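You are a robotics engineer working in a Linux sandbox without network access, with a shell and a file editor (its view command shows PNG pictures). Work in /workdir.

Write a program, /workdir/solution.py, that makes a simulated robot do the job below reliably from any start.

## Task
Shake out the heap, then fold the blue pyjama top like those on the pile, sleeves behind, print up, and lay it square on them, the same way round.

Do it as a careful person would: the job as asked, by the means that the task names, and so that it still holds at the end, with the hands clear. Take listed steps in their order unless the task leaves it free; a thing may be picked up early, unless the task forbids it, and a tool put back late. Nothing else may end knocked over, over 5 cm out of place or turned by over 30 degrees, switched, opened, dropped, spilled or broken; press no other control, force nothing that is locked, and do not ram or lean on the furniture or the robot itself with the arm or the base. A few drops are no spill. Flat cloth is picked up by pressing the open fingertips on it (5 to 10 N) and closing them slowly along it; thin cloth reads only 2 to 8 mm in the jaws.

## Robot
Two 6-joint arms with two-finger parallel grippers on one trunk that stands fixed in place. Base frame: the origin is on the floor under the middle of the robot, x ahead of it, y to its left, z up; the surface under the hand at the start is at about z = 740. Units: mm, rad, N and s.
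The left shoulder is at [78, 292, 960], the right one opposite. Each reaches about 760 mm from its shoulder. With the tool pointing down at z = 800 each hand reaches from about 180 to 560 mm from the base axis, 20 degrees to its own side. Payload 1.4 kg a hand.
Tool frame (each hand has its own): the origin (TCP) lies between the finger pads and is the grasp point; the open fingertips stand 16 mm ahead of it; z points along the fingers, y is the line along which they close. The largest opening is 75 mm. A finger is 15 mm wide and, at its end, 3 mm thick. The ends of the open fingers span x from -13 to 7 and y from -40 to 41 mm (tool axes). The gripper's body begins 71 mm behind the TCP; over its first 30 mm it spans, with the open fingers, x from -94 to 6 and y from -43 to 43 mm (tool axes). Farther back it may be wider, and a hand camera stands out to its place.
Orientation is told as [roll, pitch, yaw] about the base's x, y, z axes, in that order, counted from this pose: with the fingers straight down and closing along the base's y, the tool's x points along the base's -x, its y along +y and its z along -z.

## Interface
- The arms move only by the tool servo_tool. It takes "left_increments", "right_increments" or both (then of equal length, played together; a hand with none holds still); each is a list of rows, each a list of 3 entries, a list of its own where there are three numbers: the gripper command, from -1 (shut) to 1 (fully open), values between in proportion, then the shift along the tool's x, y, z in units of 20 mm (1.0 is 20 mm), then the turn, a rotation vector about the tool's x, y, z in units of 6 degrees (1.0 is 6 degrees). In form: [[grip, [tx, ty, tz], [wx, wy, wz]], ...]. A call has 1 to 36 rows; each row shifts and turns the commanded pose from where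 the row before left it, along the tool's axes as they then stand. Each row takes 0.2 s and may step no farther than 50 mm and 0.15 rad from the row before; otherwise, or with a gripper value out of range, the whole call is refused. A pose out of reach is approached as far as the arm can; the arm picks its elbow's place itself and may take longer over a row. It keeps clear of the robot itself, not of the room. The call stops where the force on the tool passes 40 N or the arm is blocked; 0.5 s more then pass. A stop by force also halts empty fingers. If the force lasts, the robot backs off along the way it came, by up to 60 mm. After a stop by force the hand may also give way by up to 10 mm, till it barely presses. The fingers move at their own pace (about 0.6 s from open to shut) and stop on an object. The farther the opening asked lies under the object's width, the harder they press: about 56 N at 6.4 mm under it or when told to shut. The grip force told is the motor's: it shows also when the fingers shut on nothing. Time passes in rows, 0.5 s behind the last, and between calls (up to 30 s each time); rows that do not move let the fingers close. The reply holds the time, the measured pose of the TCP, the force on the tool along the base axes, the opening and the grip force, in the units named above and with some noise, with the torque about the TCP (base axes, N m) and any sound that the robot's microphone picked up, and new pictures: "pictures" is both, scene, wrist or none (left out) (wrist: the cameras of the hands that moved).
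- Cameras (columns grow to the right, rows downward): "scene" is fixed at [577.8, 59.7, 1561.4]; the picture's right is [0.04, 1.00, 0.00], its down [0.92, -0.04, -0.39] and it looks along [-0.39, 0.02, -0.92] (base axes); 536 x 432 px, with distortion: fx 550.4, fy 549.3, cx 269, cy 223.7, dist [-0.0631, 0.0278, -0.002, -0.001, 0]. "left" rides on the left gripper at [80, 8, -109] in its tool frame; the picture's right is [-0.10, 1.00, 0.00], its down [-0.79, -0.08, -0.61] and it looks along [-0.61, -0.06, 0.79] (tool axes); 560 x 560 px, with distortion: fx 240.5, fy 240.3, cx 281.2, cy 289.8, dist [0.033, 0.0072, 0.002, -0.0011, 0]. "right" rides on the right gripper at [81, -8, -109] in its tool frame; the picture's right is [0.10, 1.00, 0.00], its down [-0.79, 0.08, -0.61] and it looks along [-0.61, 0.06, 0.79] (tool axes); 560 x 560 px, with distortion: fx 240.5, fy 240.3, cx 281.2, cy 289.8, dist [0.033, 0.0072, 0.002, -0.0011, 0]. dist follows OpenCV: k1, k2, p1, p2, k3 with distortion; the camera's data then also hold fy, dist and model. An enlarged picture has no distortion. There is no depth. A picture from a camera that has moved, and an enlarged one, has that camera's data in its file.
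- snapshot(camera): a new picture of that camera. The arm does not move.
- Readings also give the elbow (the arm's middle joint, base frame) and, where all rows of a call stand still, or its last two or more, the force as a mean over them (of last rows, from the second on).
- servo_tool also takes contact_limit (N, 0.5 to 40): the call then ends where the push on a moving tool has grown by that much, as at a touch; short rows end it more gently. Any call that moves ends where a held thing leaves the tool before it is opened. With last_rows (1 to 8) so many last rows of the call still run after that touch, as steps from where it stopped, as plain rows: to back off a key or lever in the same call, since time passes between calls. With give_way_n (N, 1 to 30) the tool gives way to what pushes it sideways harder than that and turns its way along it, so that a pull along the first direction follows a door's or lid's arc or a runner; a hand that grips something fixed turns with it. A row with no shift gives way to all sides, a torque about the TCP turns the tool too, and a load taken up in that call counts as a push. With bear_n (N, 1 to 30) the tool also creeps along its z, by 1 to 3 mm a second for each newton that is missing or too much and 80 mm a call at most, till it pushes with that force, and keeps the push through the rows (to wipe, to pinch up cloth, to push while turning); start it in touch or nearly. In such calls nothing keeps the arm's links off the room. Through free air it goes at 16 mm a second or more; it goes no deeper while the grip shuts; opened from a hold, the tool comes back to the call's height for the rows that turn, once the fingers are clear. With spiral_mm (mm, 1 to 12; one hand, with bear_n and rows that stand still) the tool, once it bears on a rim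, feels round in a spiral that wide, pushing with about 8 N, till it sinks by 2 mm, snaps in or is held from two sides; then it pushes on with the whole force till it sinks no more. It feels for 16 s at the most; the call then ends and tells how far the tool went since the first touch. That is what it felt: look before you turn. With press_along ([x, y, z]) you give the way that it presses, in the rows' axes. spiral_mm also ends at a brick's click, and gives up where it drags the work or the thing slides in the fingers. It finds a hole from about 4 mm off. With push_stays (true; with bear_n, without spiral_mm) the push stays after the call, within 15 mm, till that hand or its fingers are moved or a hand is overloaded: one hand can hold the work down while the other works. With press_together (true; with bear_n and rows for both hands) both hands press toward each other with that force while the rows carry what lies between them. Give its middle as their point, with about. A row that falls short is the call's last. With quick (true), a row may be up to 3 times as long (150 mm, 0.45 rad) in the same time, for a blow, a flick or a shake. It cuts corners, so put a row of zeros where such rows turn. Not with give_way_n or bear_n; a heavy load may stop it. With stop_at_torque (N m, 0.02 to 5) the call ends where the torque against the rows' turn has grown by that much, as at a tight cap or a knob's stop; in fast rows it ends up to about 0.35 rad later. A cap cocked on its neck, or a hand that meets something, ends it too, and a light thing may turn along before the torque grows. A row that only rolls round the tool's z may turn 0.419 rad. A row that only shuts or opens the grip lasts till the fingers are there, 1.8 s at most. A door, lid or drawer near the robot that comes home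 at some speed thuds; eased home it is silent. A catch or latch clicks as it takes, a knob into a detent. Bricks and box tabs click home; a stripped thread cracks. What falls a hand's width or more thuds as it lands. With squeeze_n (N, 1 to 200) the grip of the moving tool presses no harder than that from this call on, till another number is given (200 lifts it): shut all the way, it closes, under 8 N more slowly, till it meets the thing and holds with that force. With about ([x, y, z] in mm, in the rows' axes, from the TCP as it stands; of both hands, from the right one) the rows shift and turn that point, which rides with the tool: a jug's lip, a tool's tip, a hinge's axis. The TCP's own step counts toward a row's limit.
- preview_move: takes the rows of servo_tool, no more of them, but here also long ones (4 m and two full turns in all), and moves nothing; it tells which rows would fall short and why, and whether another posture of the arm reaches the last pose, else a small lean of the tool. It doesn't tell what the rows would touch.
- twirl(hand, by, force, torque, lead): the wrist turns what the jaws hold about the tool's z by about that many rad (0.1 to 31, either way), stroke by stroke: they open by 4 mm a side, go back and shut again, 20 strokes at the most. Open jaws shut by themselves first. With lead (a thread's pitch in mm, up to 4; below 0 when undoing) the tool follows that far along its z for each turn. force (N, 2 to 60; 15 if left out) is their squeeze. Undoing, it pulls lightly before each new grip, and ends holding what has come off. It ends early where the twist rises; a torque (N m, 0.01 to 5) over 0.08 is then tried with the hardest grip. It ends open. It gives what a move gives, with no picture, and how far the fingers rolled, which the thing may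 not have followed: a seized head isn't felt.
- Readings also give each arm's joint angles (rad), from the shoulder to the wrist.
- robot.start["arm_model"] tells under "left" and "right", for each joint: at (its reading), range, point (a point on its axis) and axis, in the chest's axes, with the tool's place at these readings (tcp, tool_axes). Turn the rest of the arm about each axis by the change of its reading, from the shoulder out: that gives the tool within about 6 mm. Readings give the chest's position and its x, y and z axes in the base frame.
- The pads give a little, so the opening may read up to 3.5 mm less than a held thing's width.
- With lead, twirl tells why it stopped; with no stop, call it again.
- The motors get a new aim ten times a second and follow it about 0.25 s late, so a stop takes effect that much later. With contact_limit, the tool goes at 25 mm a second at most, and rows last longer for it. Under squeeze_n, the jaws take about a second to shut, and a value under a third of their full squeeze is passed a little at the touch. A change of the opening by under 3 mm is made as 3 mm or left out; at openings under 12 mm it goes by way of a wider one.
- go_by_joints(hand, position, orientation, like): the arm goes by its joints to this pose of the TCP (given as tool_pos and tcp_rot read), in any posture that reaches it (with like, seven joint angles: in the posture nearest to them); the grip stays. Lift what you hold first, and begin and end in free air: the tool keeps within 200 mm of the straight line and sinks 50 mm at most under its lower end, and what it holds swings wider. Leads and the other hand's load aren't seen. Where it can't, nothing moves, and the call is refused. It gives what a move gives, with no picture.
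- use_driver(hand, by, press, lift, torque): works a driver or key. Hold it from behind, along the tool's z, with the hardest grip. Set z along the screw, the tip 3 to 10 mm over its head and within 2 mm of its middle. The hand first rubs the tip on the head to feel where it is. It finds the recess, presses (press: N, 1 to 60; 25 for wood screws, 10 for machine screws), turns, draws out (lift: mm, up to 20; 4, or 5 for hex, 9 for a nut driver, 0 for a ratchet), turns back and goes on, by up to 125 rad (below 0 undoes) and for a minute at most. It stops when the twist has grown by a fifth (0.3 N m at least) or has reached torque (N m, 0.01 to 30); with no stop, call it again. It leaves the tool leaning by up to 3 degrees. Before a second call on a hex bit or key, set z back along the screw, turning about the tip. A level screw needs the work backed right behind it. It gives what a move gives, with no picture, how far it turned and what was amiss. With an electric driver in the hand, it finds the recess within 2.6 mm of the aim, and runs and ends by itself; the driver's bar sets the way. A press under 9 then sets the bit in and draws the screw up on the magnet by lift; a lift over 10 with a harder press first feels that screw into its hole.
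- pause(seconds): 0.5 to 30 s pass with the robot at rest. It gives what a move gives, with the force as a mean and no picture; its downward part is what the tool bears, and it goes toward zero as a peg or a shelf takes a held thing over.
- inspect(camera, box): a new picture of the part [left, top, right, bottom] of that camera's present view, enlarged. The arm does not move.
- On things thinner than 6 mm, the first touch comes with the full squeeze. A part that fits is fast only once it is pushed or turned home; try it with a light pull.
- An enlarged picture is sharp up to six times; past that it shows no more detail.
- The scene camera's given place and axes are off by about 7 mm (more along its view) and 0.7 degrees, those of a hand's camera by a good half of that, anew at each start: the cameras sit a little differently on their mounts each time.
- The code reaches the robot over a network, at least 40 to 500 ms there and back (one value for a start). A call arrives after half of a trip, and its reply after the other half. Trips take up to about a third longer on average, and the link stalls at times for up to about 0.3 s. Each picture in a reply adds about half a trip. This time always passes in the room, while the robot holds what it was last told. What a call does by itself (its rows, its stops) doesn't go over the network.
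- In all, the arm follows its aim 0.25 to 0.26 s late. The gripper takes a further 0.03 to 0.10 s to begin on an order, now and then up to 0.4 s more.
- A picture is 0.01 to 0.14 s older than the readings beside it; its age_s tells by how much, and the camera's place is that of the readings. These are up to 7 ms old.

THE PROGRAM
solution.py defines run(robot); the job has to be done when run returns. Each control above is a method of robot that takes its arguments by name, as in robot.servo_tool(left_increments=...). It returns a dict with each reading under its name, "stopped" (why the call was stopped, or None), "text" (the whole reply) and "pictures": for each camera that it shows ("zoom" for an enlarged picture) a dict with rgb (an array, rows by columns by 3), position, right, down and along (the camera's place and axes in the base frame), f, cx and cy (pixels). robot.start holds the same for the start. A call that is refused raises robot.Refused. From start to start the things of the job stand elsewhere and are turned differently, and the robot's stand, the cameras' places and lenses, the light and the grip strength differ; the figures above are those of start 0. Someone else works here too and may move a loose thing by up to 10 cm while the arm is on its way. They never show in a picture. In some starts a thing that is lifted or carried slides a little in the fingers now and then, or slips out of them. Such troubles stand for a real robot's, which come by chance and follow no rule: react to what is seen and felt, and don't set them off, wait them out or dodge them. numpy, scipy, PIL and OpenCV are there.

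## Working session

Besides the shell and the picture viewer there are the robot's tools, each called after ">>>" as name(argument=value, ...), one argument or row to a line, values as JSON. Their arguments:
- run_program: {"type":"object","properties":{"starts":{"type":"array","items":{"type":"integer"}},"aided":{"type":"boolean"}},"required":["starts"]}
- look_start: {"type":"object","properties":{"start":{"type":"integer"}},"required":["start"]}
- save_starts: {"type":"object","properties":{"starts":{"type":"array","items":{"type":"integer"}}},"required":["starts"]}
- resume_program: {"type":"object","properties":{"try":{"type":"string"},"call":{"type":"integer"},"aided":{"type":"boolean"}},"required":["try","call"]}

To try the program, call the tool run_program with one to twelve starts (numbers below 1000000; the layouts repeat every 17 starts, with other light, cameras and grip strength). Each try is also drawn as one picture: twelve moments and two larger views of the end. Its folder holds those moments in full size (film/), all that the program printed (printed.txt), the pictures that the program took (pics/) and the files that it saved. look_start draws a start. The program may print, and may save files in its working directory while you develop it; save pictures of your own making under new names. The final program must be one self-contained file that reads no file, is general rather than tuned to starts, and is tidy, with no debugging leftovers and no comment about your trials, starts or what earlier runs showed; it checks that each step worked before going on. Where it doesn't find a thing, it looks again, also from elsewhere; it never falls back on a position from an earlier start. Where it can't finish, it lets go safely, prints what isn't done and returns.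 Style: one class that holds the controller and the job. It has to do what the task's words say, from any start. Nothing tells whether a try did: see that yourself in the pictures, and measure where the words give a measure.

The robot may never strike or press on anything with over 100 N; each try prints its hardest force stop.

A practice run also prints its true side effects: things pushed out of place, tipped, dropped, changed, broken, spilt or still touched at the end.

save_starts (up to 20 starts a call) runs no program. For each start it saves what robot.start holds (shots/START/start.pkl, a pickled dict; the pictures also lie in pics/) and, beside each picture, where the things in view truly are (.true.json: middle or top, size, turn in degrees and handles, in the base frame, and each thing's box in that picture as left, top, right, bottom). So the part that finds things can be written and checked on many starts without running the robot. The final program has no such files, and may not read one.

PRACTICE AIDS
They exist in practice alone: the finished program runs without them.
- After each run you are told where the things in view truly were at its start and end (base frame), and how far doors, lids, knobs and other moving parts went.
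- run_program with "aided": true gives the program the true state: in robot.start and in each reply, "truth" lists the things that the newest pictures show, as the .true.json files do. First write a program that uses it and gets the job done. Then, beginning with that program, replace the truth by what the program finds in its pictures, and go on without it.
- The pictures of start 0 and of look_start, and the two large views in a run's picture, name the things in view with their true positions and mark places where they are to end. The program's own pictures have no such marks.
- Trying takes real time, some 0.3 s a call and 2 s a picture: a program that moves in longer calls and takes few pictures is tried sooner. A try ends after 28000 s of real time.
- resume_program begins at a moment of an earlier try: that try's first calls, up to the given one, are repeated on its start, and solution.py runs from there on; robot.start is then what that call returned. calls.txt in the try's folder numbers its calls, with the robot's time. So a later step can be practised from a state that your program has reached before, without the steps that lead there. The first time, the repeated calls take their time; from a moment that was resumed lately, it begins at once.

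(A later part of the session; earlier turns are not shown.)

```bash
cd /workdir && cat dev/z_dev.py dev/exp10.py dev/mk.sh dev/fake.py dev/st.py dev/off.py
```

```text
import os, time, pickle
np.set_printoptions(precision=1, suppress=True, linewidth=200, legacy='1.25')
KNOWN = ['t', 'chest position', 'chest axes', 'stops so far'] + [h + '_' + k for h in HANDS for k in ('tool_pos', 'tcp_rot', 'ft_force', 'moment', 'finger_gap', 'gripper_force', 'joint angles', 'elbow', 'mean force')]
class Dev(TopFolder):
    def __init__(s, robot):
        s.logf = open('log.txt', 'w'); s.t0 = time.time(); s.nd = 0; s.seen = {}
        s.N = int(os.getcwd().split('start')[-1].split('_')[0])
        super().__init__(robot)
    def log(s, *a):
        s.logf.write(' '.join(str(x) for x in a) + '\n'); s.logf.flush()
    note = log
    def play(s, paths, **kw):
        ok = super().play(paths, **kw); L = s.reply
        for t in L.get('truth', []): s.seen[next((k for k in ('blue', 'orange', 'green') if k in t['name']), 'x')] = t
        if len(next(iter(paths.values()))) <= 36:
            s.log('t %.1f real %d' % (L['t'], time.time() - s.t0), [l for l in L['text'].split('\n') if l.split(':')[0] not in KNOWN and 'joints allow' not in l] or '',
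              *['| %s %s e%s F%s g%s' % (h[0], np.round(p[-1][0]).astype(int), np.round(s.pose(h)[0] - p[-1][0]).astype(int), np.round(L[h+'_ft_force']).astype(int), L[h+'_finger_gap']) for h, p in paths.items()])
        return ok
    def dump(s, name, views, F, **extra):
        s.nd += 1; views = [dict({k: x for k, x in v.items() if k != 'masks'}, rgb=v['rgb'].astype(np.float16)) for v in views]
        state = {k: (('F', v.origin, v.heading) if isinstance(v, Frame) else v) for k, v in s.__dict__.items() if k not in ('robot', 'logf', 'reply', 'views', 'down')}
        pickle.dump(dict(state=state, views=views, truth=dict(s.seen), frame=(F.origin, F.heading), **extra), open('%02d_%s.pkl' % (s.nd, name), 'wb'))
    def true(s, key='orange'):
        t = s.seen.get(key); return t and Frame(t['centre'], t['yaw'] + 90)
    def shake_out(s, *a):
        r = super().shake_out(*a); s.dump('flap', s.views, s.spread_at); return r
    def see_top(s, guess, at, z):
        O, F = super().see_top(guess, at, z); s.dump('flat' if at > 150 else 'hem', s.views, F or guess); t = s.seen.get('blue')
        if t and F: s.log('TRUE neck', F.st(np.array(t['neck'])).round(), 'own', F.st(np.array(t['own_corners'])).round().astype(int).tolist(), 'top', t['top_z'])
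        return O, F
    def look_down(s, *a, **k):
        s.down = super().look_down(*a, **k); return s.down
    def see_pile(s, near, covered=False):
        try: Q, O = super().see_pile(near, covered)
        except Unfinished: s.dump('pile', [s.down], Frame(near, 0).moved(114.5, 0, 180)); raise
        T, G = s.true(), s.true('green'); s.dump('push' if covered else 'pile', [s.down], (T or Q).moved(114.5, 0, 180))
        if T and G: s.log('PILE true', T.origin, T.heading, 'seen', T.st(Q.origin), round(wrap(Q.heading - T.heading)), 'green', T.st(G.origin), G.heading - T.heading)
        if covered: s.score('score')
        return Q, O
    def score(s, tag):
        t, Q = s.seen.get('blue'), s.true()
        if t and Q: s.log(tag, 'corners', Q.st(np.array(t['corners'])).round().astype(int).tolist(), 'neck', Q.st(np.array(t['neck'])).round(), 'top', t['top_z'], 'own', Q.st(np.array(t['own_corners'])).round().astype(int).tolist())
    def inspect_result(s, pile):
        r = super().inspect_result(pile); s.dump('end', s.views, pile.moved(114.5, 0, 180)); s.score('SCORE'); return r
    def plan_layout(s):
        super().plan_layout(); s.log('LAYOUT', *[(F.origin.round(), round(F.heading)) for F in (s.home, s.spread_at.moved(500, 0), s.halve_at.moved(114, 0), s.pile_at)], [int(t[1]) for t in s.table])
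def run(robot):
    s = Exp(robot); V = VAR.get(s.N, {}); s.log(s.N, V); globals().update(V)
    try: s.work()
    except Exception as e:
        import traceback; s.log('EXC', repr(e)[:200], [(f.name, f.lineno) for f in traceback.extract_tb(e.__traceback__)])
class Exp(Dev): pass
X = dict(HEM_INSET=(18, 20), HEM_CLOSING=0, HEM_OPENING=32)
DRAG = dict(HALF_LAY=[(335, 245, 50), (305, 205, 45), (180, 140, 35), (60, 55, 25), (10, 12, 20)])
HARD = dict(PRESS=lambda give: 38)
VAR = {3: {}, 5: X, 11: DRAG, 14: dict(X, **DRAG), 15: HARD, 8: dict(X, **HARD), 13: dict(DRAG, **HARD), 6: dict(X, **DRAG, **HARD), 2: {}, 7: X, 16: {}, 9: {}, 1: {}, 4: {}}
#!/bin/bash
cd /workdir; cat dev/[a-y]_*.py dev/z_dev.py dev/$1.py > solution.py; python3 -c "import ast;ast.parse(open('solution.py').read())"
"""dry run of solution.py against a kinematic stand-in with recorded pictures (catches crashes only)"""
import sys, os, pickle, numpy as np
from scipy.spatial.transform import Rotation as Rot
N=int(sys.argv[1]); d=f'/workdir/tmp/dry_start{N}'; os.makedirs(d,exist_ok=True); os.chdir(d)
G={}; exec(compile(open('/workdir/solution.py').read(),'solution.py','exec'),G)
import cv2
st=pickle.load(open(f'/workdir/shots/{N%17}/start.pkl','rb')); R0=np.diag([-1.,1,-1])
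class Fake:
    class Refused(Exception): pass
    def __init__(s):
        s.start=st; s.p={h:(np.array(st[h+'_tool_pos']),Rot.from_euler('xyz',st[h+'_tcp_rot']).as_matrix()@R0) for h in ('left','right')}; s.t=0; s.g=dict(left=75,right=75)
    def rep(s,cams=()):
        r=dict(st,text='',stopped=None,t=s.t,pictures={c:st['pictures'][c] for c in cams},truth=[])
        for h,(p,R) in s.p.items(): r[h+'_tool_pos']=p.tolist(); r[h+'_tcp_rot']=Rot.from_matrix(R@R0).as_euler('xyz').tolist(); r[h+'_finger_gap']=max(3,s.g[h])
        return r
    def servo_tool(s,pictures=None,quick=False,**k):
        for h in s.p:
            rows=k.get(h+'_increments')
            if not rows: continue
            assert len(rows)<=36; p,R=s.p[h]
            for g,t,w in rows:
                assert np.linalg.norm(t)*20<=(150 if quick else 50) and np.linalg.norm(w)*np.radians(6)<=(.45 if quick else .15),(t,w)
                p=p+R@np.array(t)*20; R=R@Rot.from_rotvec(np.array(w)*np.radians(6)).as_matrix(); s.g[h]=(g+1)*37.5
                q=G['joints_for'](h,(p,R))
                if q is None or (q<G['JOINT_MIN']).any() or (q>G['JOINT_MAX']).any(): print('ROW OUT',s.t,h,p.round(),None if q is None else q.round(2))
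            s.p[h]=p,R; n=len(rows)
        s.t+=n*.2+.5
        return s.rep(dict(both=('scene','left','right'),wrist=('left','right'),scene=('scene',)).get(pictures,()))
    def snapshot(s,camera): return s.rep([camera])

LY=pickle.load(open('/workdir/tmp/layouts.pkl','rb'))[N%17]; Frame=G['Frame']; E=G['Exp']; W=dict(pile=Frame(LY['home'],LY['home'][2]))
def shape(F,f):
    g=Frame(F.xy(200,0),0,(-500,500),(-500,500)); a,b=F.st(g.points(0)).transpose(2,0,1); return g,f(a,b),744,'top'
shirt=lambda a,b:((a>np.maximum(0.53*(abs(b)-53),0))&(a<410)&(abs(b)<153))|((a>90)&(a<180)&(abs(b)<220))
def survey(s):
    s.table=LY['table']; s.home=s.pile=W['pile']; s.room_yaw=0; s.look_down(s.home.origin); g=Frame(LY['heap'].mean(0),0); m=np.zeros(g.shape,np.uint8)
    cv2.fillConvexPoly(m,cv2.convexHull(((g.st(LY['heap'])+400)/2)[:,::-1].astype(np.int32)),1); W['heap']=m; W['g']=g; return g,m>0,744,'top'
def find_top(s,views,z=0):
    import inspect; s.views=views
    if inspect.stack()[1].function=='cuff_grasps':
        g=W['g']; p=G['tips_of'](W['drop']); cv2.line(W['heap'],(200,200),tuple(((g.st(p)+400)/2)[::-1].astype(int).tolist()),1,12); return g,W['heap']>0,744,'top'
    return shape(s.spread_at,lambda a,b:(a>350)&(a<630)&(abs(b)<152))
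def see_top(s,guess,at,z): s.views=s.look(guess.xy(at,0)); return shape(guess,shirt if at>150 else lambda a,b:shirt(a,b)&(a<226)),guess
def see_pile(s,near,covered=False): s.look_down(near); return W['pile'],None
def wrapm(name,after):
    old=getattr(E,name)
    def f(s,*a,**k): r=old(s,*a,**k); after(s,r,*a); return r
    setattr(E,name,f)
wrapm('draw_pile',lambda s,r,p,goal:W.update(pile=goal)); wrapm('next_push',lambda s,r,*a:r and W.update(pile=r[1])); wrapm('let_go',lambda s,r,*a:W.update(drop=s.aim('left')))
E.survey=survey; E.find_top=find_top; E.see_top=see_top; E.see_pile=see_pile; E.print_frame=lambda s,v,g,*a:g; E.locate=lambda s,v:v; E.find_lines=lambda s,v:v; E.outline_shift=lambda s,*a:(np.zeros(2),1.); E.dump=lambda *a,**k:None
op=E.play; GAP=[999,0]
def play(s,paths,**k):
    g=s.least_gap(paths)
    if g<GAP[0]: GAP[:]=g,f.t
    return op(s,paths,**k)
E.play=play
f=Fake(); G['run'](f); L=open('log.txt').read().split('\n'); print(N,'t',round(f.t),'gap',np.round(GAP),'pushes',sum(l.startswith('push to') for l in L),[l for l in L if l.startswith('EXC')])
exec(open('/workdir/dev/off.py').read())
# usage: st.py run 'starts|*' 'name[:i],...' [res] [cols]   (i = index among the dumps of that name)
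run=sys.argv[1]; starts=sys.argv[2].split(',') if sys.argv[2]!='*' else sorted([d.split('start')[1] for d in glob.glob(f'runs/{run}_start*')],key=lambda k:int(k.split('_')[0])); names=sys.argv[3].split(','); res=float(sys.argv[4]) if len(sys.argv)>4 else 2
ims=[]
for k in starts:
    for n in names:
        n,_,i=n.partition(':'); fs=sorted(glob.glob(f'runs/{run}_start{k}/[0-9]*_{n}.pkl'))
        if i: fs=fs[int(i):][:1]
        if not fs: ims.append(np.zeros((10,10,3),np.uint8)); continue
        for f in fs:
            s,d=revive(f); F=Frame(*d['frame']); sr,tr,z,k_=((-70,300),(-185,185),785 if n=='pile' else 800,.711) if n in('end','pile','push') else ((200,720),(-260,260),744,1) if n=='flap' else ((-146,374),(-260,260),750,1) if n=='hem' else ((-50,470),(-260,260),744,1)
            g=Frame(F.origin,F.heading,sr,tr,res*k_); P=g.points(z); acc=0; W=0
            for v in d['views']:
                u,w=s.project(v,P); ok=cv2.remap(s.colours(v)['clear'].astype(np.uint8),u,w,cv2.INTER_NEAREST)*1e9/np.linalg.norm(P-v['position'],axis=-1)**3; ok=(ok/10)**16+1e-60*(u>0)
                acc=acc+cv2.remap(v['rgb'],u,w,cv2.INTER_CUBIC)*ok[...,None]; W=W+ok
            im=((acc/np.maximum(W,1e-90)[...,None]).clip(0,2)**0.8*235).clip(0,255).astype(np.uint8)
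            c=lambda a,b:(int((b-tr[0])/g.cell),int((a-sr[0])/g.cell))
            if n in('end','pile','push'): cv2.rectangle(im,c(0,-95),c(229,95),(255,60,60),1)
            ims.append(label(im[::-1,::-1],f'{k} {os.path.basename(f)[:-4]}'))
save('tmp/a.png',grid(ims,int(sys.argv[5]) if len(sys.argv)>5 else 6))
import sys, glob, pickle, time, os; sys.path.insert(0,'/workdir/dev')
from vis import grid, label, save
src=''.join(open(f).read() for f in sorted(glob.glob('/workdir/dev/[a-y]_*.py'))); exec(compile(src,'core','exec'))
np.set_printoptions(precision=1, suppress=True, linewidth=200)
def revive(path):
    d=pickle.load(open(glob.glob(path)[0],'rb')); s=TopFolder.__new__(TopFolder); s.seat_error={h:np.zeros(3) for h in HANDS}; s.__dict__.update({k:Frame(*v[1:]) if isinstance(v,tuple) and v[:1]==('F',) else v for k,v in d['state'].items()}); s.note=lambda *a:None
    for v in d['views']: v['rgb']=v['rgb'].astype(np.float32)
    return s,d
def plane(box,res,z):
    X,Y=np.meshgrid(np.arange(box[1],box[0],-res),np.arange(box[3],box[2],-res),indexing='ij'); return np.stack([X,Y,np.full(X.shape,z)],-1).astype(float)
def mosaic(s,views,box,res,z=740):
    P=plane(box,res,z); acc=np.zeros(P.shape); W=np.zeros(P.shape[:2])
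    for v in views:
        u,w=s.project(v,P); im=cv2.remap(v['rgb'],u,w,cv2.INTER_LINEAR)*190
        ok=cv2.erode(((v['rgb'].max(-1)>0.36)|(v['rgb'].max(-1)>1.5*v['rgb'].min(-1)+0.02)).astype(np.uint8),np.ones((5,5)))
        ok=cv2.remap(ok,u,w,cv2.INTER_NEAREST)*1e9/np.linalg.norm(P-v['position'],axis=-1)**3
        acc+=im*ok[...,None]; W+=ok
    return (acc/np.maximum(W,1e-6)[...,None]).clip(0,255).astype(np.uint8)

def u8(v): return (v['rgb']*190).clip(0,255).astype(np.uint8)
def top(s,v,box,res,z=742): return cv2.remap(u8(v),*s.project(v,plane(box,res,z)),cv2.INTER_LINEAR)
def px(p,box,res): return (int(round((box[3]-p[1])/res)),int(round((box[1]-p[0])/res)))
```

```bash
cd /workdir && ls runs | tail -30; ls runs/024_start14; cat runs/024_start14/log.txt | cut -c1-260 | tail -120
```

```text
022_start28
022_start3
022_start4
022_start5
022_start6
022_start8
023_start11
023_start13
023_start14
023_start15
023_start20
023_start22
023_start28
023_start3
023_start4
023_start5
023_start6
023_start8
024_start1
024_start11
024_start14
024_start15
024_start16
024_start2
024_start3
024_start5
024_start6
024_start7
024_start8
024_start9
01_pile.pkl
02_flap.pkl
03_flat.pkl
04_pile.pkl
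05_pile.pkl
06_hem.pkl
07_end.pkl
08_push.pkl
09_push.pkl
10_push.pkl
11_push.pkl
12_push.pkl
13_push.pkl
14_push.pkl
15_push.pkl
16_push.pkl
17_push.pkl
calls.txt
film
film.png
log.txt
pics
printed.txt
solution.py
t 118.9 real 510  | r [ 372 -591 1048] e[ 2  0 -8] F[ 1 -1 -1] g25.7
PILE true [ 480. -676.] -24.0 seen [-12.6  -7.1] -3 green [-5.5  7.4] -3.0
t 121.2 real 512  | r [ 435 -652  849] e[-4 -1  5] F[ 1 -2  1] g74.9
t 122.4 real 513  | r [ 435 -653  804] e[-5  0  6] F[-6  5 -1] g74.9
t 123.8 real 514  | r [ 435 -653  767] e[ 1 -6 28] F[ 0 -1  8] g74.9
t 129.8 real 523  | r [ 470 -175  766] e[ 16 -19  24] F[ 5 -4 11] g74.9
t 130.8 real 525  | r [ 455 -161  766] e[ 20 -17  25] F[ 6 -3 12] g74.9
t 132.5 real 527  | r [ 476 -178  861] e[-3 -3 -9] F[-3 -1 -2] g74.9
t 135.1 real 530  | r [ 421 -223 1029] e[ 1  0 -9] F[ 0  1 -2] g74.9
PILE true [ 480. -212.] -71.0 seen [ 5.3 -8.9] -1 green [ 1.2 -2.5] 0.0
t 139.3 real 534  | l [ 405 -143  929] e[0 1 7] F[ 2 -2  1] g74.9 | r [ 461 -316  929] e[0 0 3] F[-1  0  1] g74.9
pile offsets [(array([-4., -4.]), 0.94), (array([3., 4.]), 0.98)]
t 143.4 real 538  | l [ 254  225 1110] e[ 4 -3  2] F[ 1 -1  4] g74.9 | r [ 311  -52 1110] e[ 1  2 -6] F[ 0  0 -1] g74.9
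TRUE neck [ 18. -16.] own [[27, -171], [23, 78], [80, 216], [137, -216]] top 773.0
HALF L 206 skew -2.8 packet [  -9. -226.] [210. 230.]
t 147.5 real 543  | l [370 161 830] e[1 1 4] F[-3  1  2] g43.7 | r [454  26 830] e[0 1 5] F[-10  -6  -1] g44.1
mark [-2.3 -2.7] -0.7
shift left [-1.  0.] [-3.  -1.6] 0.97
mark [3.8 1.7] 1.1
shift right [1. 2.] [3.2 2.7] 0.99
t 149.5 real 545  | l [363 165 782] e[ 2 -1  6] F[0 0 2] g43.7 | r [461  24 782] e[1 2 9] F[0 1 2] g44.1
t 150.9 real 551  | l [362 165 748] e[ 5 -2 13] F[-2  2 11] g43.7 | r [460  22 748] e[ 3  5 14] F[-2 -1  3] g44.1
t 153.2 real 567  | l [362 165 749] e[11 -5 12] F[-2  1  8] g3.5 | r [460  22 734] e[15 14 26] F[2 2 8] g7.4
t 156.2 real 602  | l [ 396  188 1097] e[ 0 -1 -1] F[-4  1 -5] g3.5 | r [ 483   39 1093] e[ -3  -1 -19] F[6 6 4] g7.0
t 159.1 real 622  | l [ 353 -154 1141] e[1 2 3] F[-2  4 -5] g3.5 | r [ 405 -321 1142] e[ -1   5 -10] F[ 0  2 -2] g7.0
line width {'right': 46.0, 'left': 187.16809972121243} 157 153
t 165.0 real 668  | l [ 356 -154  813] e[ 5 -5  9] F[0 0 2] g3.5 | r [ 417 -323  810] e[-1  5  0] F[0 1 3] g7.0
t 166.0 real 678  | l [ 356 -154  813] e[ 4 -4  7] F[ 1 -2  1] g24.6 | r [ 417 -323  810] e[-1  3  0] F[0 1 2] g25.0
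t 167.0 real 686  | l [ 338 -148  837] e[ 2 -1 -6] F[  5 -10  -3] g24.6 | r [ 399 -333  831] e[ 3 -1 -3] F[ 5  0 -4] g25.0
t 168.6 real 690  | l [ 334 -120  913] e[ 1 -1  5] F[-6  9 -4] g24.6 | r [ 415 -356  907] e[-1  0 -2] F[-7  0 -1] g25.0
t 172.2 real 693  | l [ 290  300 1090] e[4 1 1] F[ 2 -2  0] g24.6
t 175.7 real 697  | r [ 429 -228 1024] e[0 0 0] F[-1 -1  0] g25.0
RESULT [-108. -100.] [116.  98.] area 40836
SCORE corners [[111, -98], [115, 89], [-105, 80], [-96, -86]] neck [94.  3.] top 825.0 own [[106, 15], [91, -86], [11, 8], [-3, -39]]
t 177.0 real 700  | r [ 429 -228 1024] e[0 0 0] F[-2  0 -2] g25.0
PILE true [ 480. -212.] -71.0 seen [ 9.5 -7.4] -1 green [ 1.2 -2.5] 0.0
score corners [[111, -98], [115, 89], [-105, 80], [-96, -86]] neck [94.  3.] top 825.0 own [[106, 15], [91, -86], [11, 8], [-3, -39]]
pile at [ 476.1 -223.4] -72 off [-191.4  411.2] -45
push to [ 442.2 -377.3] -79
t 181.7 real 704  | r [495 -52 857] e[ 0 -1  3] F[3 2 1] g0.0
t 183.1 real 706  | r [495 -52 775] e[1 1 6] F[0 1 2] g0.0
t 185.1 real 715 ['stopped in row 7 (right hand): the force on the tool passed its limit at 40 N (the readings are from after the stop); the commanded pose is now the measured one'] | r [ 489 -244  764] e[ 12 130  -4] F[-3 -2  0] g0.0
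t 186.5 real 726 ['stopped in row 4 (right hand): the force on the tool passed its limit at 40 N (the readings are from after the stop); the commanded pose is now the measured one'] | r [ 483 -220  867] e[   6   49 -108] F[-3 -2 -1] g0.0
t 190.5 real 743  | r [ 398 -368 1024] e[ 3  0 -6] F[ 2 -1 -1] g74.9
PILE true [ 459. -329.] -77.0 seen [12.9 -6.3] -1 green [-8.1  4.9] -1.0
score corners [[110, -100], [118, 88], [-103, 83], [-99, -84]] neck [94.  3.] top 823.0 own [[107, 13], [90, -87], [11, 8], [-3, -39]]
pile at [ 455.8 -343. ] -78 off [-156.1  295.2] -52
push to [ 434.  -500.4] -73
t 193.8 real 745  | r [ 461 -172  854] e[2 0 8] F[1 0 1] g0.0
t 195.3 real 746  | r [ 461 -172  772] e[3 0 8] F[-3  0  3] g0.0
t 198.5 real 770  | r [ 436 -362  759] e[ 3  6 -2] F[ 2  2 -2] g0.0
t 200.1 real 774  | r [ 430 -338  864] e[-2 -1 -6] F[ 0 -2 -4] g0.0
t 202.5 real 776  | r [ 381 -472 1029] e[ 4  1 -3] F[-1  1 -1] g74.9
PILE true [ 461. -489.] -90.0 seen [11.3 -8.6] 0 green [-8.  0.] 360.0
score corners [[111, -98], [116, 89], [-104, 82], [-98, -85]] neck [94.  4.] top 822.0 own [[107, 15], [91, -86], [12, 8], [-2, -39]]
pile at [ 452.4 -500.3] -90 off [-88.8 153. ] -63
push to [ 423.4 -552.2] -92
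t 205.6 real 779  | r [ 524 -334  854] e[-2  1  5] F[-7 -1 -1] g0.0
t 207.0 real 781  | r [ 524 -334  772] e[4 1 9] F[1 0 1] g0.0
t 209.2 real 793  | r [ 499 -423  759] e[ 9 11 -1] F[6 2 0] g0.0
t 210.8 real 798  | r [ 500 -398  864] e[-2  1 -9] F[ 2 -1 -3] g0.0
t 213.4 real 802  | r [ 374 -518 1029] e[ 3  0 -7] F[ 0  1 -1] g74.9
PILE true [ 447. -530.] 257.0 seen [13.  -7.2] -1 green [-7.1 -4.7] -1.0
score corners [[117, 89], [-103, 82], [-97, -85], [111, -99]] neck [95.  3.] top 822.0 own [[107, 15], [91, -86], [12, 9], [-1, -39]]
pile at [ 437. -541.] -104 off [-84.3 109.7] -78
push to [ 347.8 -672.6] -99
t 216.8 real 805  | r [ 518 -390  854] e[0 1 9] F[-2  0  1] g0.0
t 218.2 real 806  | r [ 518 -390  772] e[ 5  1 11] F[-2  0  1] g0.0
t 221.1 real 827 ['stopped in row 12 (right hand): the force on the tool passed its limit at 40 N (the readings are from after the stop); the commanded pose is now the measured one'] | r [ 411 -549  758] e[34 38  0] F[0 0 0] g0.0
t 222.9 real 836  | r [ 416 -525  864] e[ 0  4 -8] F[-2  2 -2] g0.0
t 225.3 real 839  | r [ 301 -612 1034] e[ 1 -1 -7] F[-2  2 -4] g74.9
PILE true [ 395. -645.] 248.0 seen [13.  -6.6] -2 green [-7.1  1.5] -1.0
score corners [[119, 88], [-101, 83], [-97, -85], [111, -100]] neck [96.  3.] top 822.0 own [[109, 14], [91, -87], [13, 8], [0, -39]]
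pile at [ 384.  -654.6] -114 off [-81.  -15.6] -88
push to [ 364.6 -696.7] -103
t 228.3 real 842  | r [ 423 -489  854] e[ 1 -3  7] F[ 0 -2  2] g0.0
t 229.7 real 844  | r [ 423 -489  772] e[ 2 -3  8] F[ 0 -1  2] g0.0
t 231.9 real 857  | r [ 367 -562  760] e[2 1 0] F[ 5 -1 -2] g0.0
t 233.5 real 861  | r [ 375 -539  864] e[-2  1 -7] F[-1  0 -2] g0.0
t 236.1 real 863  | r [ 308 -624 1038] e[0 0 0] F[-2  4 -3] g74.9
PILE true [ 381. -692.] 263.0 seen [  7.2 -10.1] -1 green [-4.2 -6.6] -1.0
score corners [[118, 88], [-103, 83], [-98, -85], [111, -100]] neck [95.  3.] top 822.0 own [[108, 13], [91, -87], [13, 9], [-1, -39]]
pile at [ 370.1 -697.9] -98 off [-74.1 -60.6] -72
push to [ 369.7 -712.8] -92
t 238.7 real 866  | r [ 321 -523  854] e[-1 -1 -2] F[ 6 -3 -1] g0.0
t 240.1 real 867  | r [ 321 -523  772] e[ 1 -4  4] F[0 1 2] g0.0
t 241.9 real 873  | r [ 305 -579  762] e[2 3 4] F[0 2 2] g0.0
t 243.5 real 879  | r [ 307 -554  864] e[-2  1 -6] F[ 0  0 -3] g0.0
t 245.8 real 882  | r [ 314 -639 1038] e[1 1 4] F[-5  8 -6] g74.9
PILE true [ 383. -700.] 266.0 seen [  6.4 -11.6] -1 green [-3.7 -4.3] -1.0
score corners [[112, -98], [118, 88], [-102, 83], [-96, -85]] neck [96.  4.] top 822.0 own [[109, 15], [92, -86], [13, 9], [0, -39]]
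pile at [ 371.  -705.6] -95 off [-69.8 -67.1] -69
push to [ 383.3 -706. ] -89
t 248.6 real 884  | r [ 217 -780  854] e[-1 -1 11] F[-1  2  1] g0.0
t 250.0 real 886  | r [ 217 -780  772] e[ 0 -4 12] F[0 0 2] g0.0
t 251.8 real 892  | r [ 273 -794  758] e[-2 -5  9] F[-2  6  1] g0.0
t 253.4 real 900  | r [ 248 -793  864] e[  2   3 -10] F[ 1  0 -3] g0.0
t 255.8 real 903  | r [ 326 -634 1038] e[ 1 -3 -4] F[-3  5 -5] g74.5
PILE true [ 387. -701.] -90.0 seen [  6.6 -11. ] 0 green [-4. -4.] 357.0
score corners [[119, -92], [118, 90], [-103, 82], [-94, -87]] neck [96.  5.] top 823.0 own [[109, 15], [98, -76], [14, 9], [0, -39]]
pile at [ 376.  -707.6] -90 off [-64.4 -66.6] -63
push to [ 468.  -649.3] -55
t 259.5 real 907  | r [ 231 -806  854] e[1 0 9] F[ 1 -7  2] g0.0
t 260.9 real 908  | r [ 231 -806  772] e[ 0 -3 12] F[-1  1  1] g0.0
t 263.9 real 927  | r [ 423 -779  758] e[-2 -9 15] F[-4  5  2] g0.0
t 265.6 real 938  | r [ 399 -786  863] e[ 3  3 -9] F[  5 -12   0] g0.0
t 268.6 real 941  | r [ 385 -579 1043] e[ 3 -4 -2] F[ 2 -3  2] g74.9
PILE true [ 446. -644.] -48.0 seen [ 2.8 -7.3] 0 green [ -0.7 -27.7] -19.0
score corners [[117, -89], [117, 93], [-102, 87], [-95, -84]] neck [96.  8.] top 823.0 own [[109, 18], [97, -74], [14, 12], [0, -36]]
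pile at [ 442.5 -651. ] -48 off [-30.3  13.8] -21
push to [ 473.  -672.7] -34
t 271.2 real 943  | r [ 274 -580  854] e[1 0 0] F[ 3 -2 -1] g0.0
t 272.6 real 944  | r [ 274 -580  772] e[ 2 -4  7] F[0 0 3] g0.0
t 274.8 real 955  | r [ 325 -657  760] e[ 3 -4 12] F[-2  3  4] g0.0
t 276.4 real 957  | r [ 306 -641  864] e[ 0  3 -6] F[-1  2 -3] g0.0
t 278.2 real 959  | r [ 380 -588 1048] e[1 1 4] F[-4  3 -3] g74.9
PILE true [ 484. -664.] -31.0 seen [  3.7 -10.2] 0 green [ -1.2 -25.2] -18.0
score corners [[118, -89], [117, 93], [-103, 84], [-94, -84]] neck [96.  9.] top 823.0 own [[109, 18], [98, -73], [13, 11], [1, -37]]
pile at [ 481.9 -674.6] -31 off [15.6 10.3] -4
t 281.1 real 961  | r [ 290 -300 1090] e[5 0 2] F[ 2 -1  2] g74.9
```

```bash
cd /workdir && for s in 1 2 7 16 9; do echo == $s; cut -c1-330 runs/024_start$s/log.txt | tail -9; ls runs/024_start$s/pics | head -30 | tr '\n' ' '; done; cat runs/024_start14/printed.txt; sed -n '95,110p' runs/024_start14/calls.txt | cut -c1-200; cat dev/show.py dev/vis.py
```

```text
== 1
1 {}
t 3.6 real 7  | l [ 387  346 1030] e[-1  1  0] F[4 1 2] g75.0 | r [ 385 -357 1030] e[-1  2  1] F[-5  2 -2] g75.0
t 7.8 real 13  | l [ 371   82 1060] e[-2  0  2] F[-3  4 -3] g75.0 | r [ 244 -562 1060] e[ 2 -1 -5] F[ 1  0 -2] g75.0
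t 11.2 real 18  | l [ 259  207 1110] e[4 0 0] F[ 2 -1  2] g75.0 | r [ 259 -207 1110] e[ 1 -2  1] F[ 1 -1  3] g75.0
t 18.8 real 37  | l [ 388  300 1130] e[-4 -1  2] F[-1  0 -2] g75.0
EXC AttributeError("'Exp' object has no attribute 'down'") [('run', 1305), ('work', 1247), ('survey', 796), ('see_pile', 1291)]
000_left.json 000_left.png 000_right.json 000_right.png 000_scene.json 000_scene.png 001_left.json 001_left.png 001_right.json 001_right.png 002_left.json 002_left.png 002_right.json 002_right.png 004_left.json 004_left.png 004_right.json 004_right.png 005_left.json 005_left.png == 2
t 2.7 real 4  | l [ 387  346 1030] e[ 0 -1 -6] F[-1 -1 -3] g75.0 | r [ 385 -357 1030] e[-4  1 -1] F[-1  0 -1] g75.0
t 7.0 real 10  | l [ 371   82 1060] e[-3  3  0] F[-1  2 -1] g75.0 | r [ 244 -562 1060] e[ 3  0 -7] F[ 0  0 -2] g75.0
t 10.5 real 15  | l [ 259  207 1110] e[ 4 -2  2] F[ 0 -1  2] g75.0 | r [ 259 -207 1110] e[0 0 1] F[ 0 -2  0] g75.0
t 16.7 real 27  | l [ 389  300 1130] e[ 0 -2  1] F[-3 -1 -4] g75.0
t 18.7 real 29  | r [ 389 -300 1130] e[-2  1  1] F[-5  1 -5] g75.0
t 21.4 real 32  | r [ 293 -533 1130] e[-2  1  2] F[ 1 -1  2] g75.0
t 24.3 real 36  | r [  31 -628 1130] e[-1  2  3] F[ 0 -1  2] g75.0
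t 26.8 real 40  | l [ 293  533 1130] e[0 2 2] F[ 0 -1 -1] g75.0
EXC AttributeError("'Exp' object has no attribute 'down'") [('run', 1305), ('work', 1247), ('survey', 796), ('see_pile', 1291)]
000_left.json 000_left.png 000_right.json 000_right.png 000_scene.json 000_scene.png 001_left.json 001_left.png 001_right.json 001_right.png 002_left.json 002_left.png 002_right.json 002_right.png 004_left.json 004_left.png 004_right.json 004_right.png 005_left.json 005_left.png 007_right.json 007_right.png 008_right.json 008_right.png 009_right.json 009_right.png 011_left.json 011_left.png == 7
t 3.2 real 5  | l [ 387  346 1030] e[-2  1 -7] F[ 1 -1 -2] g75.0 | r [ 385 -357 1030] e[ 0  0 -6] F[ 0  0 -1] g75.0
t 7.8 real 11  | l [ 371   82 1060] e[-4  4 -1] F[-1  3 -3] g75.0 | r [ 244 -562 1060] e[ 3  0 -6] F[ 0  1 -3] g75.0
t 11.7 real 17  | l [ 259  207 1110] e[ 5 -1  1] F[ 0 -2  1] g75.0 | r [ 259 -207 1110] e[-1  0  1] F[ 1 -1  3] g75.0
t 18.6 real 32  | l [ 389  300 1130] e[-1 -1  2] F[-3 -1 -5] g75.0
t 21.1 real 36  | r [ 388 -300 1130] e[-1  1  1] F[-3  2 -4] g75.0
t 23.9 real 39  | r [ 292 -532 1130] e[0 0 1] F[-2  2 -5] g75.0
t 26.8 real 43  | r [  31 -627 1130] e[2 2 1] F[ 0  3 -3] g75.0
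t 29.7 real 46  | l [ 292  532 1130] e[-1  1  1] F[-2 -2 -2] g75.0
EXC Unfinished('the pile is not to be seen') [('run', 1305), ('work', 1247), ('survey', 796), ('search', 810)]
000_left.json 000_left.png 000_right.json 000_right.png 000_scene.json 000_scene.png 001_left.json 001_left.png 001_right.json 001_right.png 002_left.json 002_left.png 002_right.json 002_right.png 004_left.json 004_left.png 004_right.json 004_right.png 005_left.json 005_left.png 007_right.json 007_right.png 008_right.json 008_right.png 010_right.json 010_right.png 011_left.json 011_left.png == 16
16 {}
t 3.1 real 6  | l [ 387  346 1030] e[-2  1 -6] F[3 0 0] g75.0 | r [ 385 -357 1030] e[-4  4 -1] F[-4  2 -3] g75.0
t 7.5 real 13  | l [ 371   82 1060] e[-2  2  1] F[-2  2 -2] g75.0 | r [ 244 -562 1060] e[ 3  0 -6] F[ 1  1 -1] g75.0
t 10.9 real 19  | l [ 259  207 1110] e[ 2 -2  3] F[ 1 -2  3] g75.0 | r [ 259 -207 1110] e[-4 -2 -2] F[2 1 6] g75.0
t 18.0 real 37  | l [ 388  300 1130] e[-2  0 -1] F[-3  0 -4] g75.0
EXC AttributeError("'Exp' object has no attribute 'down'") [('run', 1305), ('work', 1247), ('survey', 796), ('see_pile', 1291)]
000_left.json 000_left.png 000_right.json 000_right.png 000_scene.json 000_scene.png 001_left.json 001_left.png 001_right.json 001_right.png 002_left.json 002_left.png 002_right.json 002_right.png 004_left.json 004_left.png 004_right.json 004_right.png 005_left.json 005_left.png == 9
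missed ['right']
t 44.4 real 159  | r [518 197 739] e[10 10 28] F[-3 -4  4] g29.9
t 46.0 real 173  | r [527 209 877] e[ -1   0 -12] F[-2 -2 -3] g45.9
t 47.9 real 186  | r [519 199 779] e[ 4  2 16] F[0 0 3] g45.9
t 49.3 real 197  | r [517 197 745] e[ 6  6 25] F[-5 -5  4] g45.7
t 50.9 real 210  | r [517 197 740] e[ 6  6 19] F[-3 -4  2] g0.0
missed ['right']
t 51.8 real 216  | r [517 197 740] e[17  2 25] F[-3 -5  4] g29.9
EXC Setback('a pinch finds no cloth') [('run', 1305), ('work', 1249), ('shake_out', 1282), ('shake_out', 1130), ('pinch', 752)]
000_left.json 000_left.png 000_right.json 000_right.png 000_scene.json 000_scene.png 001_left.json 001_left.png 001_right.json 001_right.png 002_left.json 002_left.png 002_right.json 002_right.png 004_left.json 004_left.png 004_right.json 004_right.png 005_right.json 005_right.png 007_left.json 007_left.png 007_right.json 007_right.png 014_right.json 014_right.png 020_right.json 020_right.png 95 245.8 s servo_tool
96 248.6 s servo_tool
97 250.0 s servo_tool
98 251.8 s servo_tool
99 253.4 s servo_tool
100 255.8 s servo_tool
101 259.5 s servo_tool
102 260.9 s servo_tool
103 263.9 s servo_tool
104 265.6 s servo_tool
105 268.6 s servo_tool
106 271.2 s servo_tool
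107 272.6 s servo_tool
108 274.8 s servo_tool
109 276.4 s servo_tool
110 278.2 s servo_tool
import sys; sys.path.insert(0,'dev')
from vis import *
# usage: show.py cols height pattern[:slice] ...
cols,h=int(sys.argv[1]),int(sys.argv[2]); sel=[]
for a in sys.argv[3:]:
    pat,_,sl=a.partition('@'); fs=sorted(glob.glob('runs/'+pat))
    if sl: fs=eval('np.atleast_1d(np.array(fs)[%s])'%sl)
    sel+=list(fs)
save('tmp/a.png',grid([label(cv2.imread(f)[...,::-1],f[9:].replace('/pics','').replace('.png','').replace('start','')) for f in sel],cols,h=h))
import numpy as np, cv2, json, glob, os
def load(path):
    c = json.load(open(path[:-4] + '.json'))
    c = {k: (np.array(v) if isinstance(v, list) else v) for k, v in c.items()}
    c['rgb'] = cv2.imread(path)[..., ::-1].copy()
    return c
def project(c, P):
    d = np.asarray(P, float) - c['position']
    z = d @ c['along']; zz = np.maximum(z, 1e-3)
    x = d @ c['right'] / zz; y = d @ c['down'] / zz
    bad = (z < 1) | (x * x + y * y > 4)
    if 'dist' in c:
        k1, k2, p1, p2, k3 = c['dist']; r2 = x * x + y * y; k = 1 + k1 * r2 + k2 * r2 * r2
        x, y = x * k + 2 * p1 * x * y + p2 * (r2 + 2 * x * x), y * k + p1 * (r2 + 2 * y * y) + 2 * p2 * x * y
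    u = c['f'] * x + c['cx']; v = c.get('fy', c['f']) * y + c['cy']
    return np.stack([np.where(bad, -1e4, u), np.where(bad, -1e4, v)], -1)
def topdown(c, box, res, z=741, img=None):
    x1, x0, y1, y0 = box[1], box[0], box[3], box[2]
    X, Y = np.meshgrid(np.arange(x1, x0, -res), np.arange(y1, y0, -res), indexing='ij')
    uv = project(c, np.stack([X, Y, np.full(X.shape, z)], -1)).astype(np.float32)
    return cv2.remap(c['rgb'] if img is None else img, uv[..., 0], uv[..., 1], cv2.INTER_LINEAR), uv
def grid(ims, cols, h=None):
    if h: ims = [cv2.resize(i, (int(i.shape[1] * h / i.shape[0]), h), interpolation=cv2.INTER_AREA) for i in ims]
    H = max(i.shape[0] for i in ims); W = max(i.shape[1] for i in ims)
    M = np.zeros((H * -(-len(ims) // cols), W * cols, 3), np.uint8)
    for k, i in enumerate(ims): M[k // cols * H:k // cols * H + i.shape[0], k % cols * W:k % cols * W + i.shape[1]] = i
    return M
def label(im, t):
    im = np.ascontiguousarray(im).copy(); cv2.putText(im, str(t), (4, 18), 0, 0.6, (255, 255, 0), 2); return im
def save(p, im): cv2.imwrite(p, np.ascontiguousarray(im[..., ::-1]))
```

```bash
cd /workdir && python3 dev/show.py 5 300 '024_start7/pics/*right.png' '024_start7/pics/000_scene.png' '024_start1/pics/00[1-5]_*.png' '024_start2/pics/009_right.png' '024_start2/pics/011_left.png' '024_start16/pics/005_left.png' '024_start16/pics/002_right.png'
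```

```text
(no output)
```

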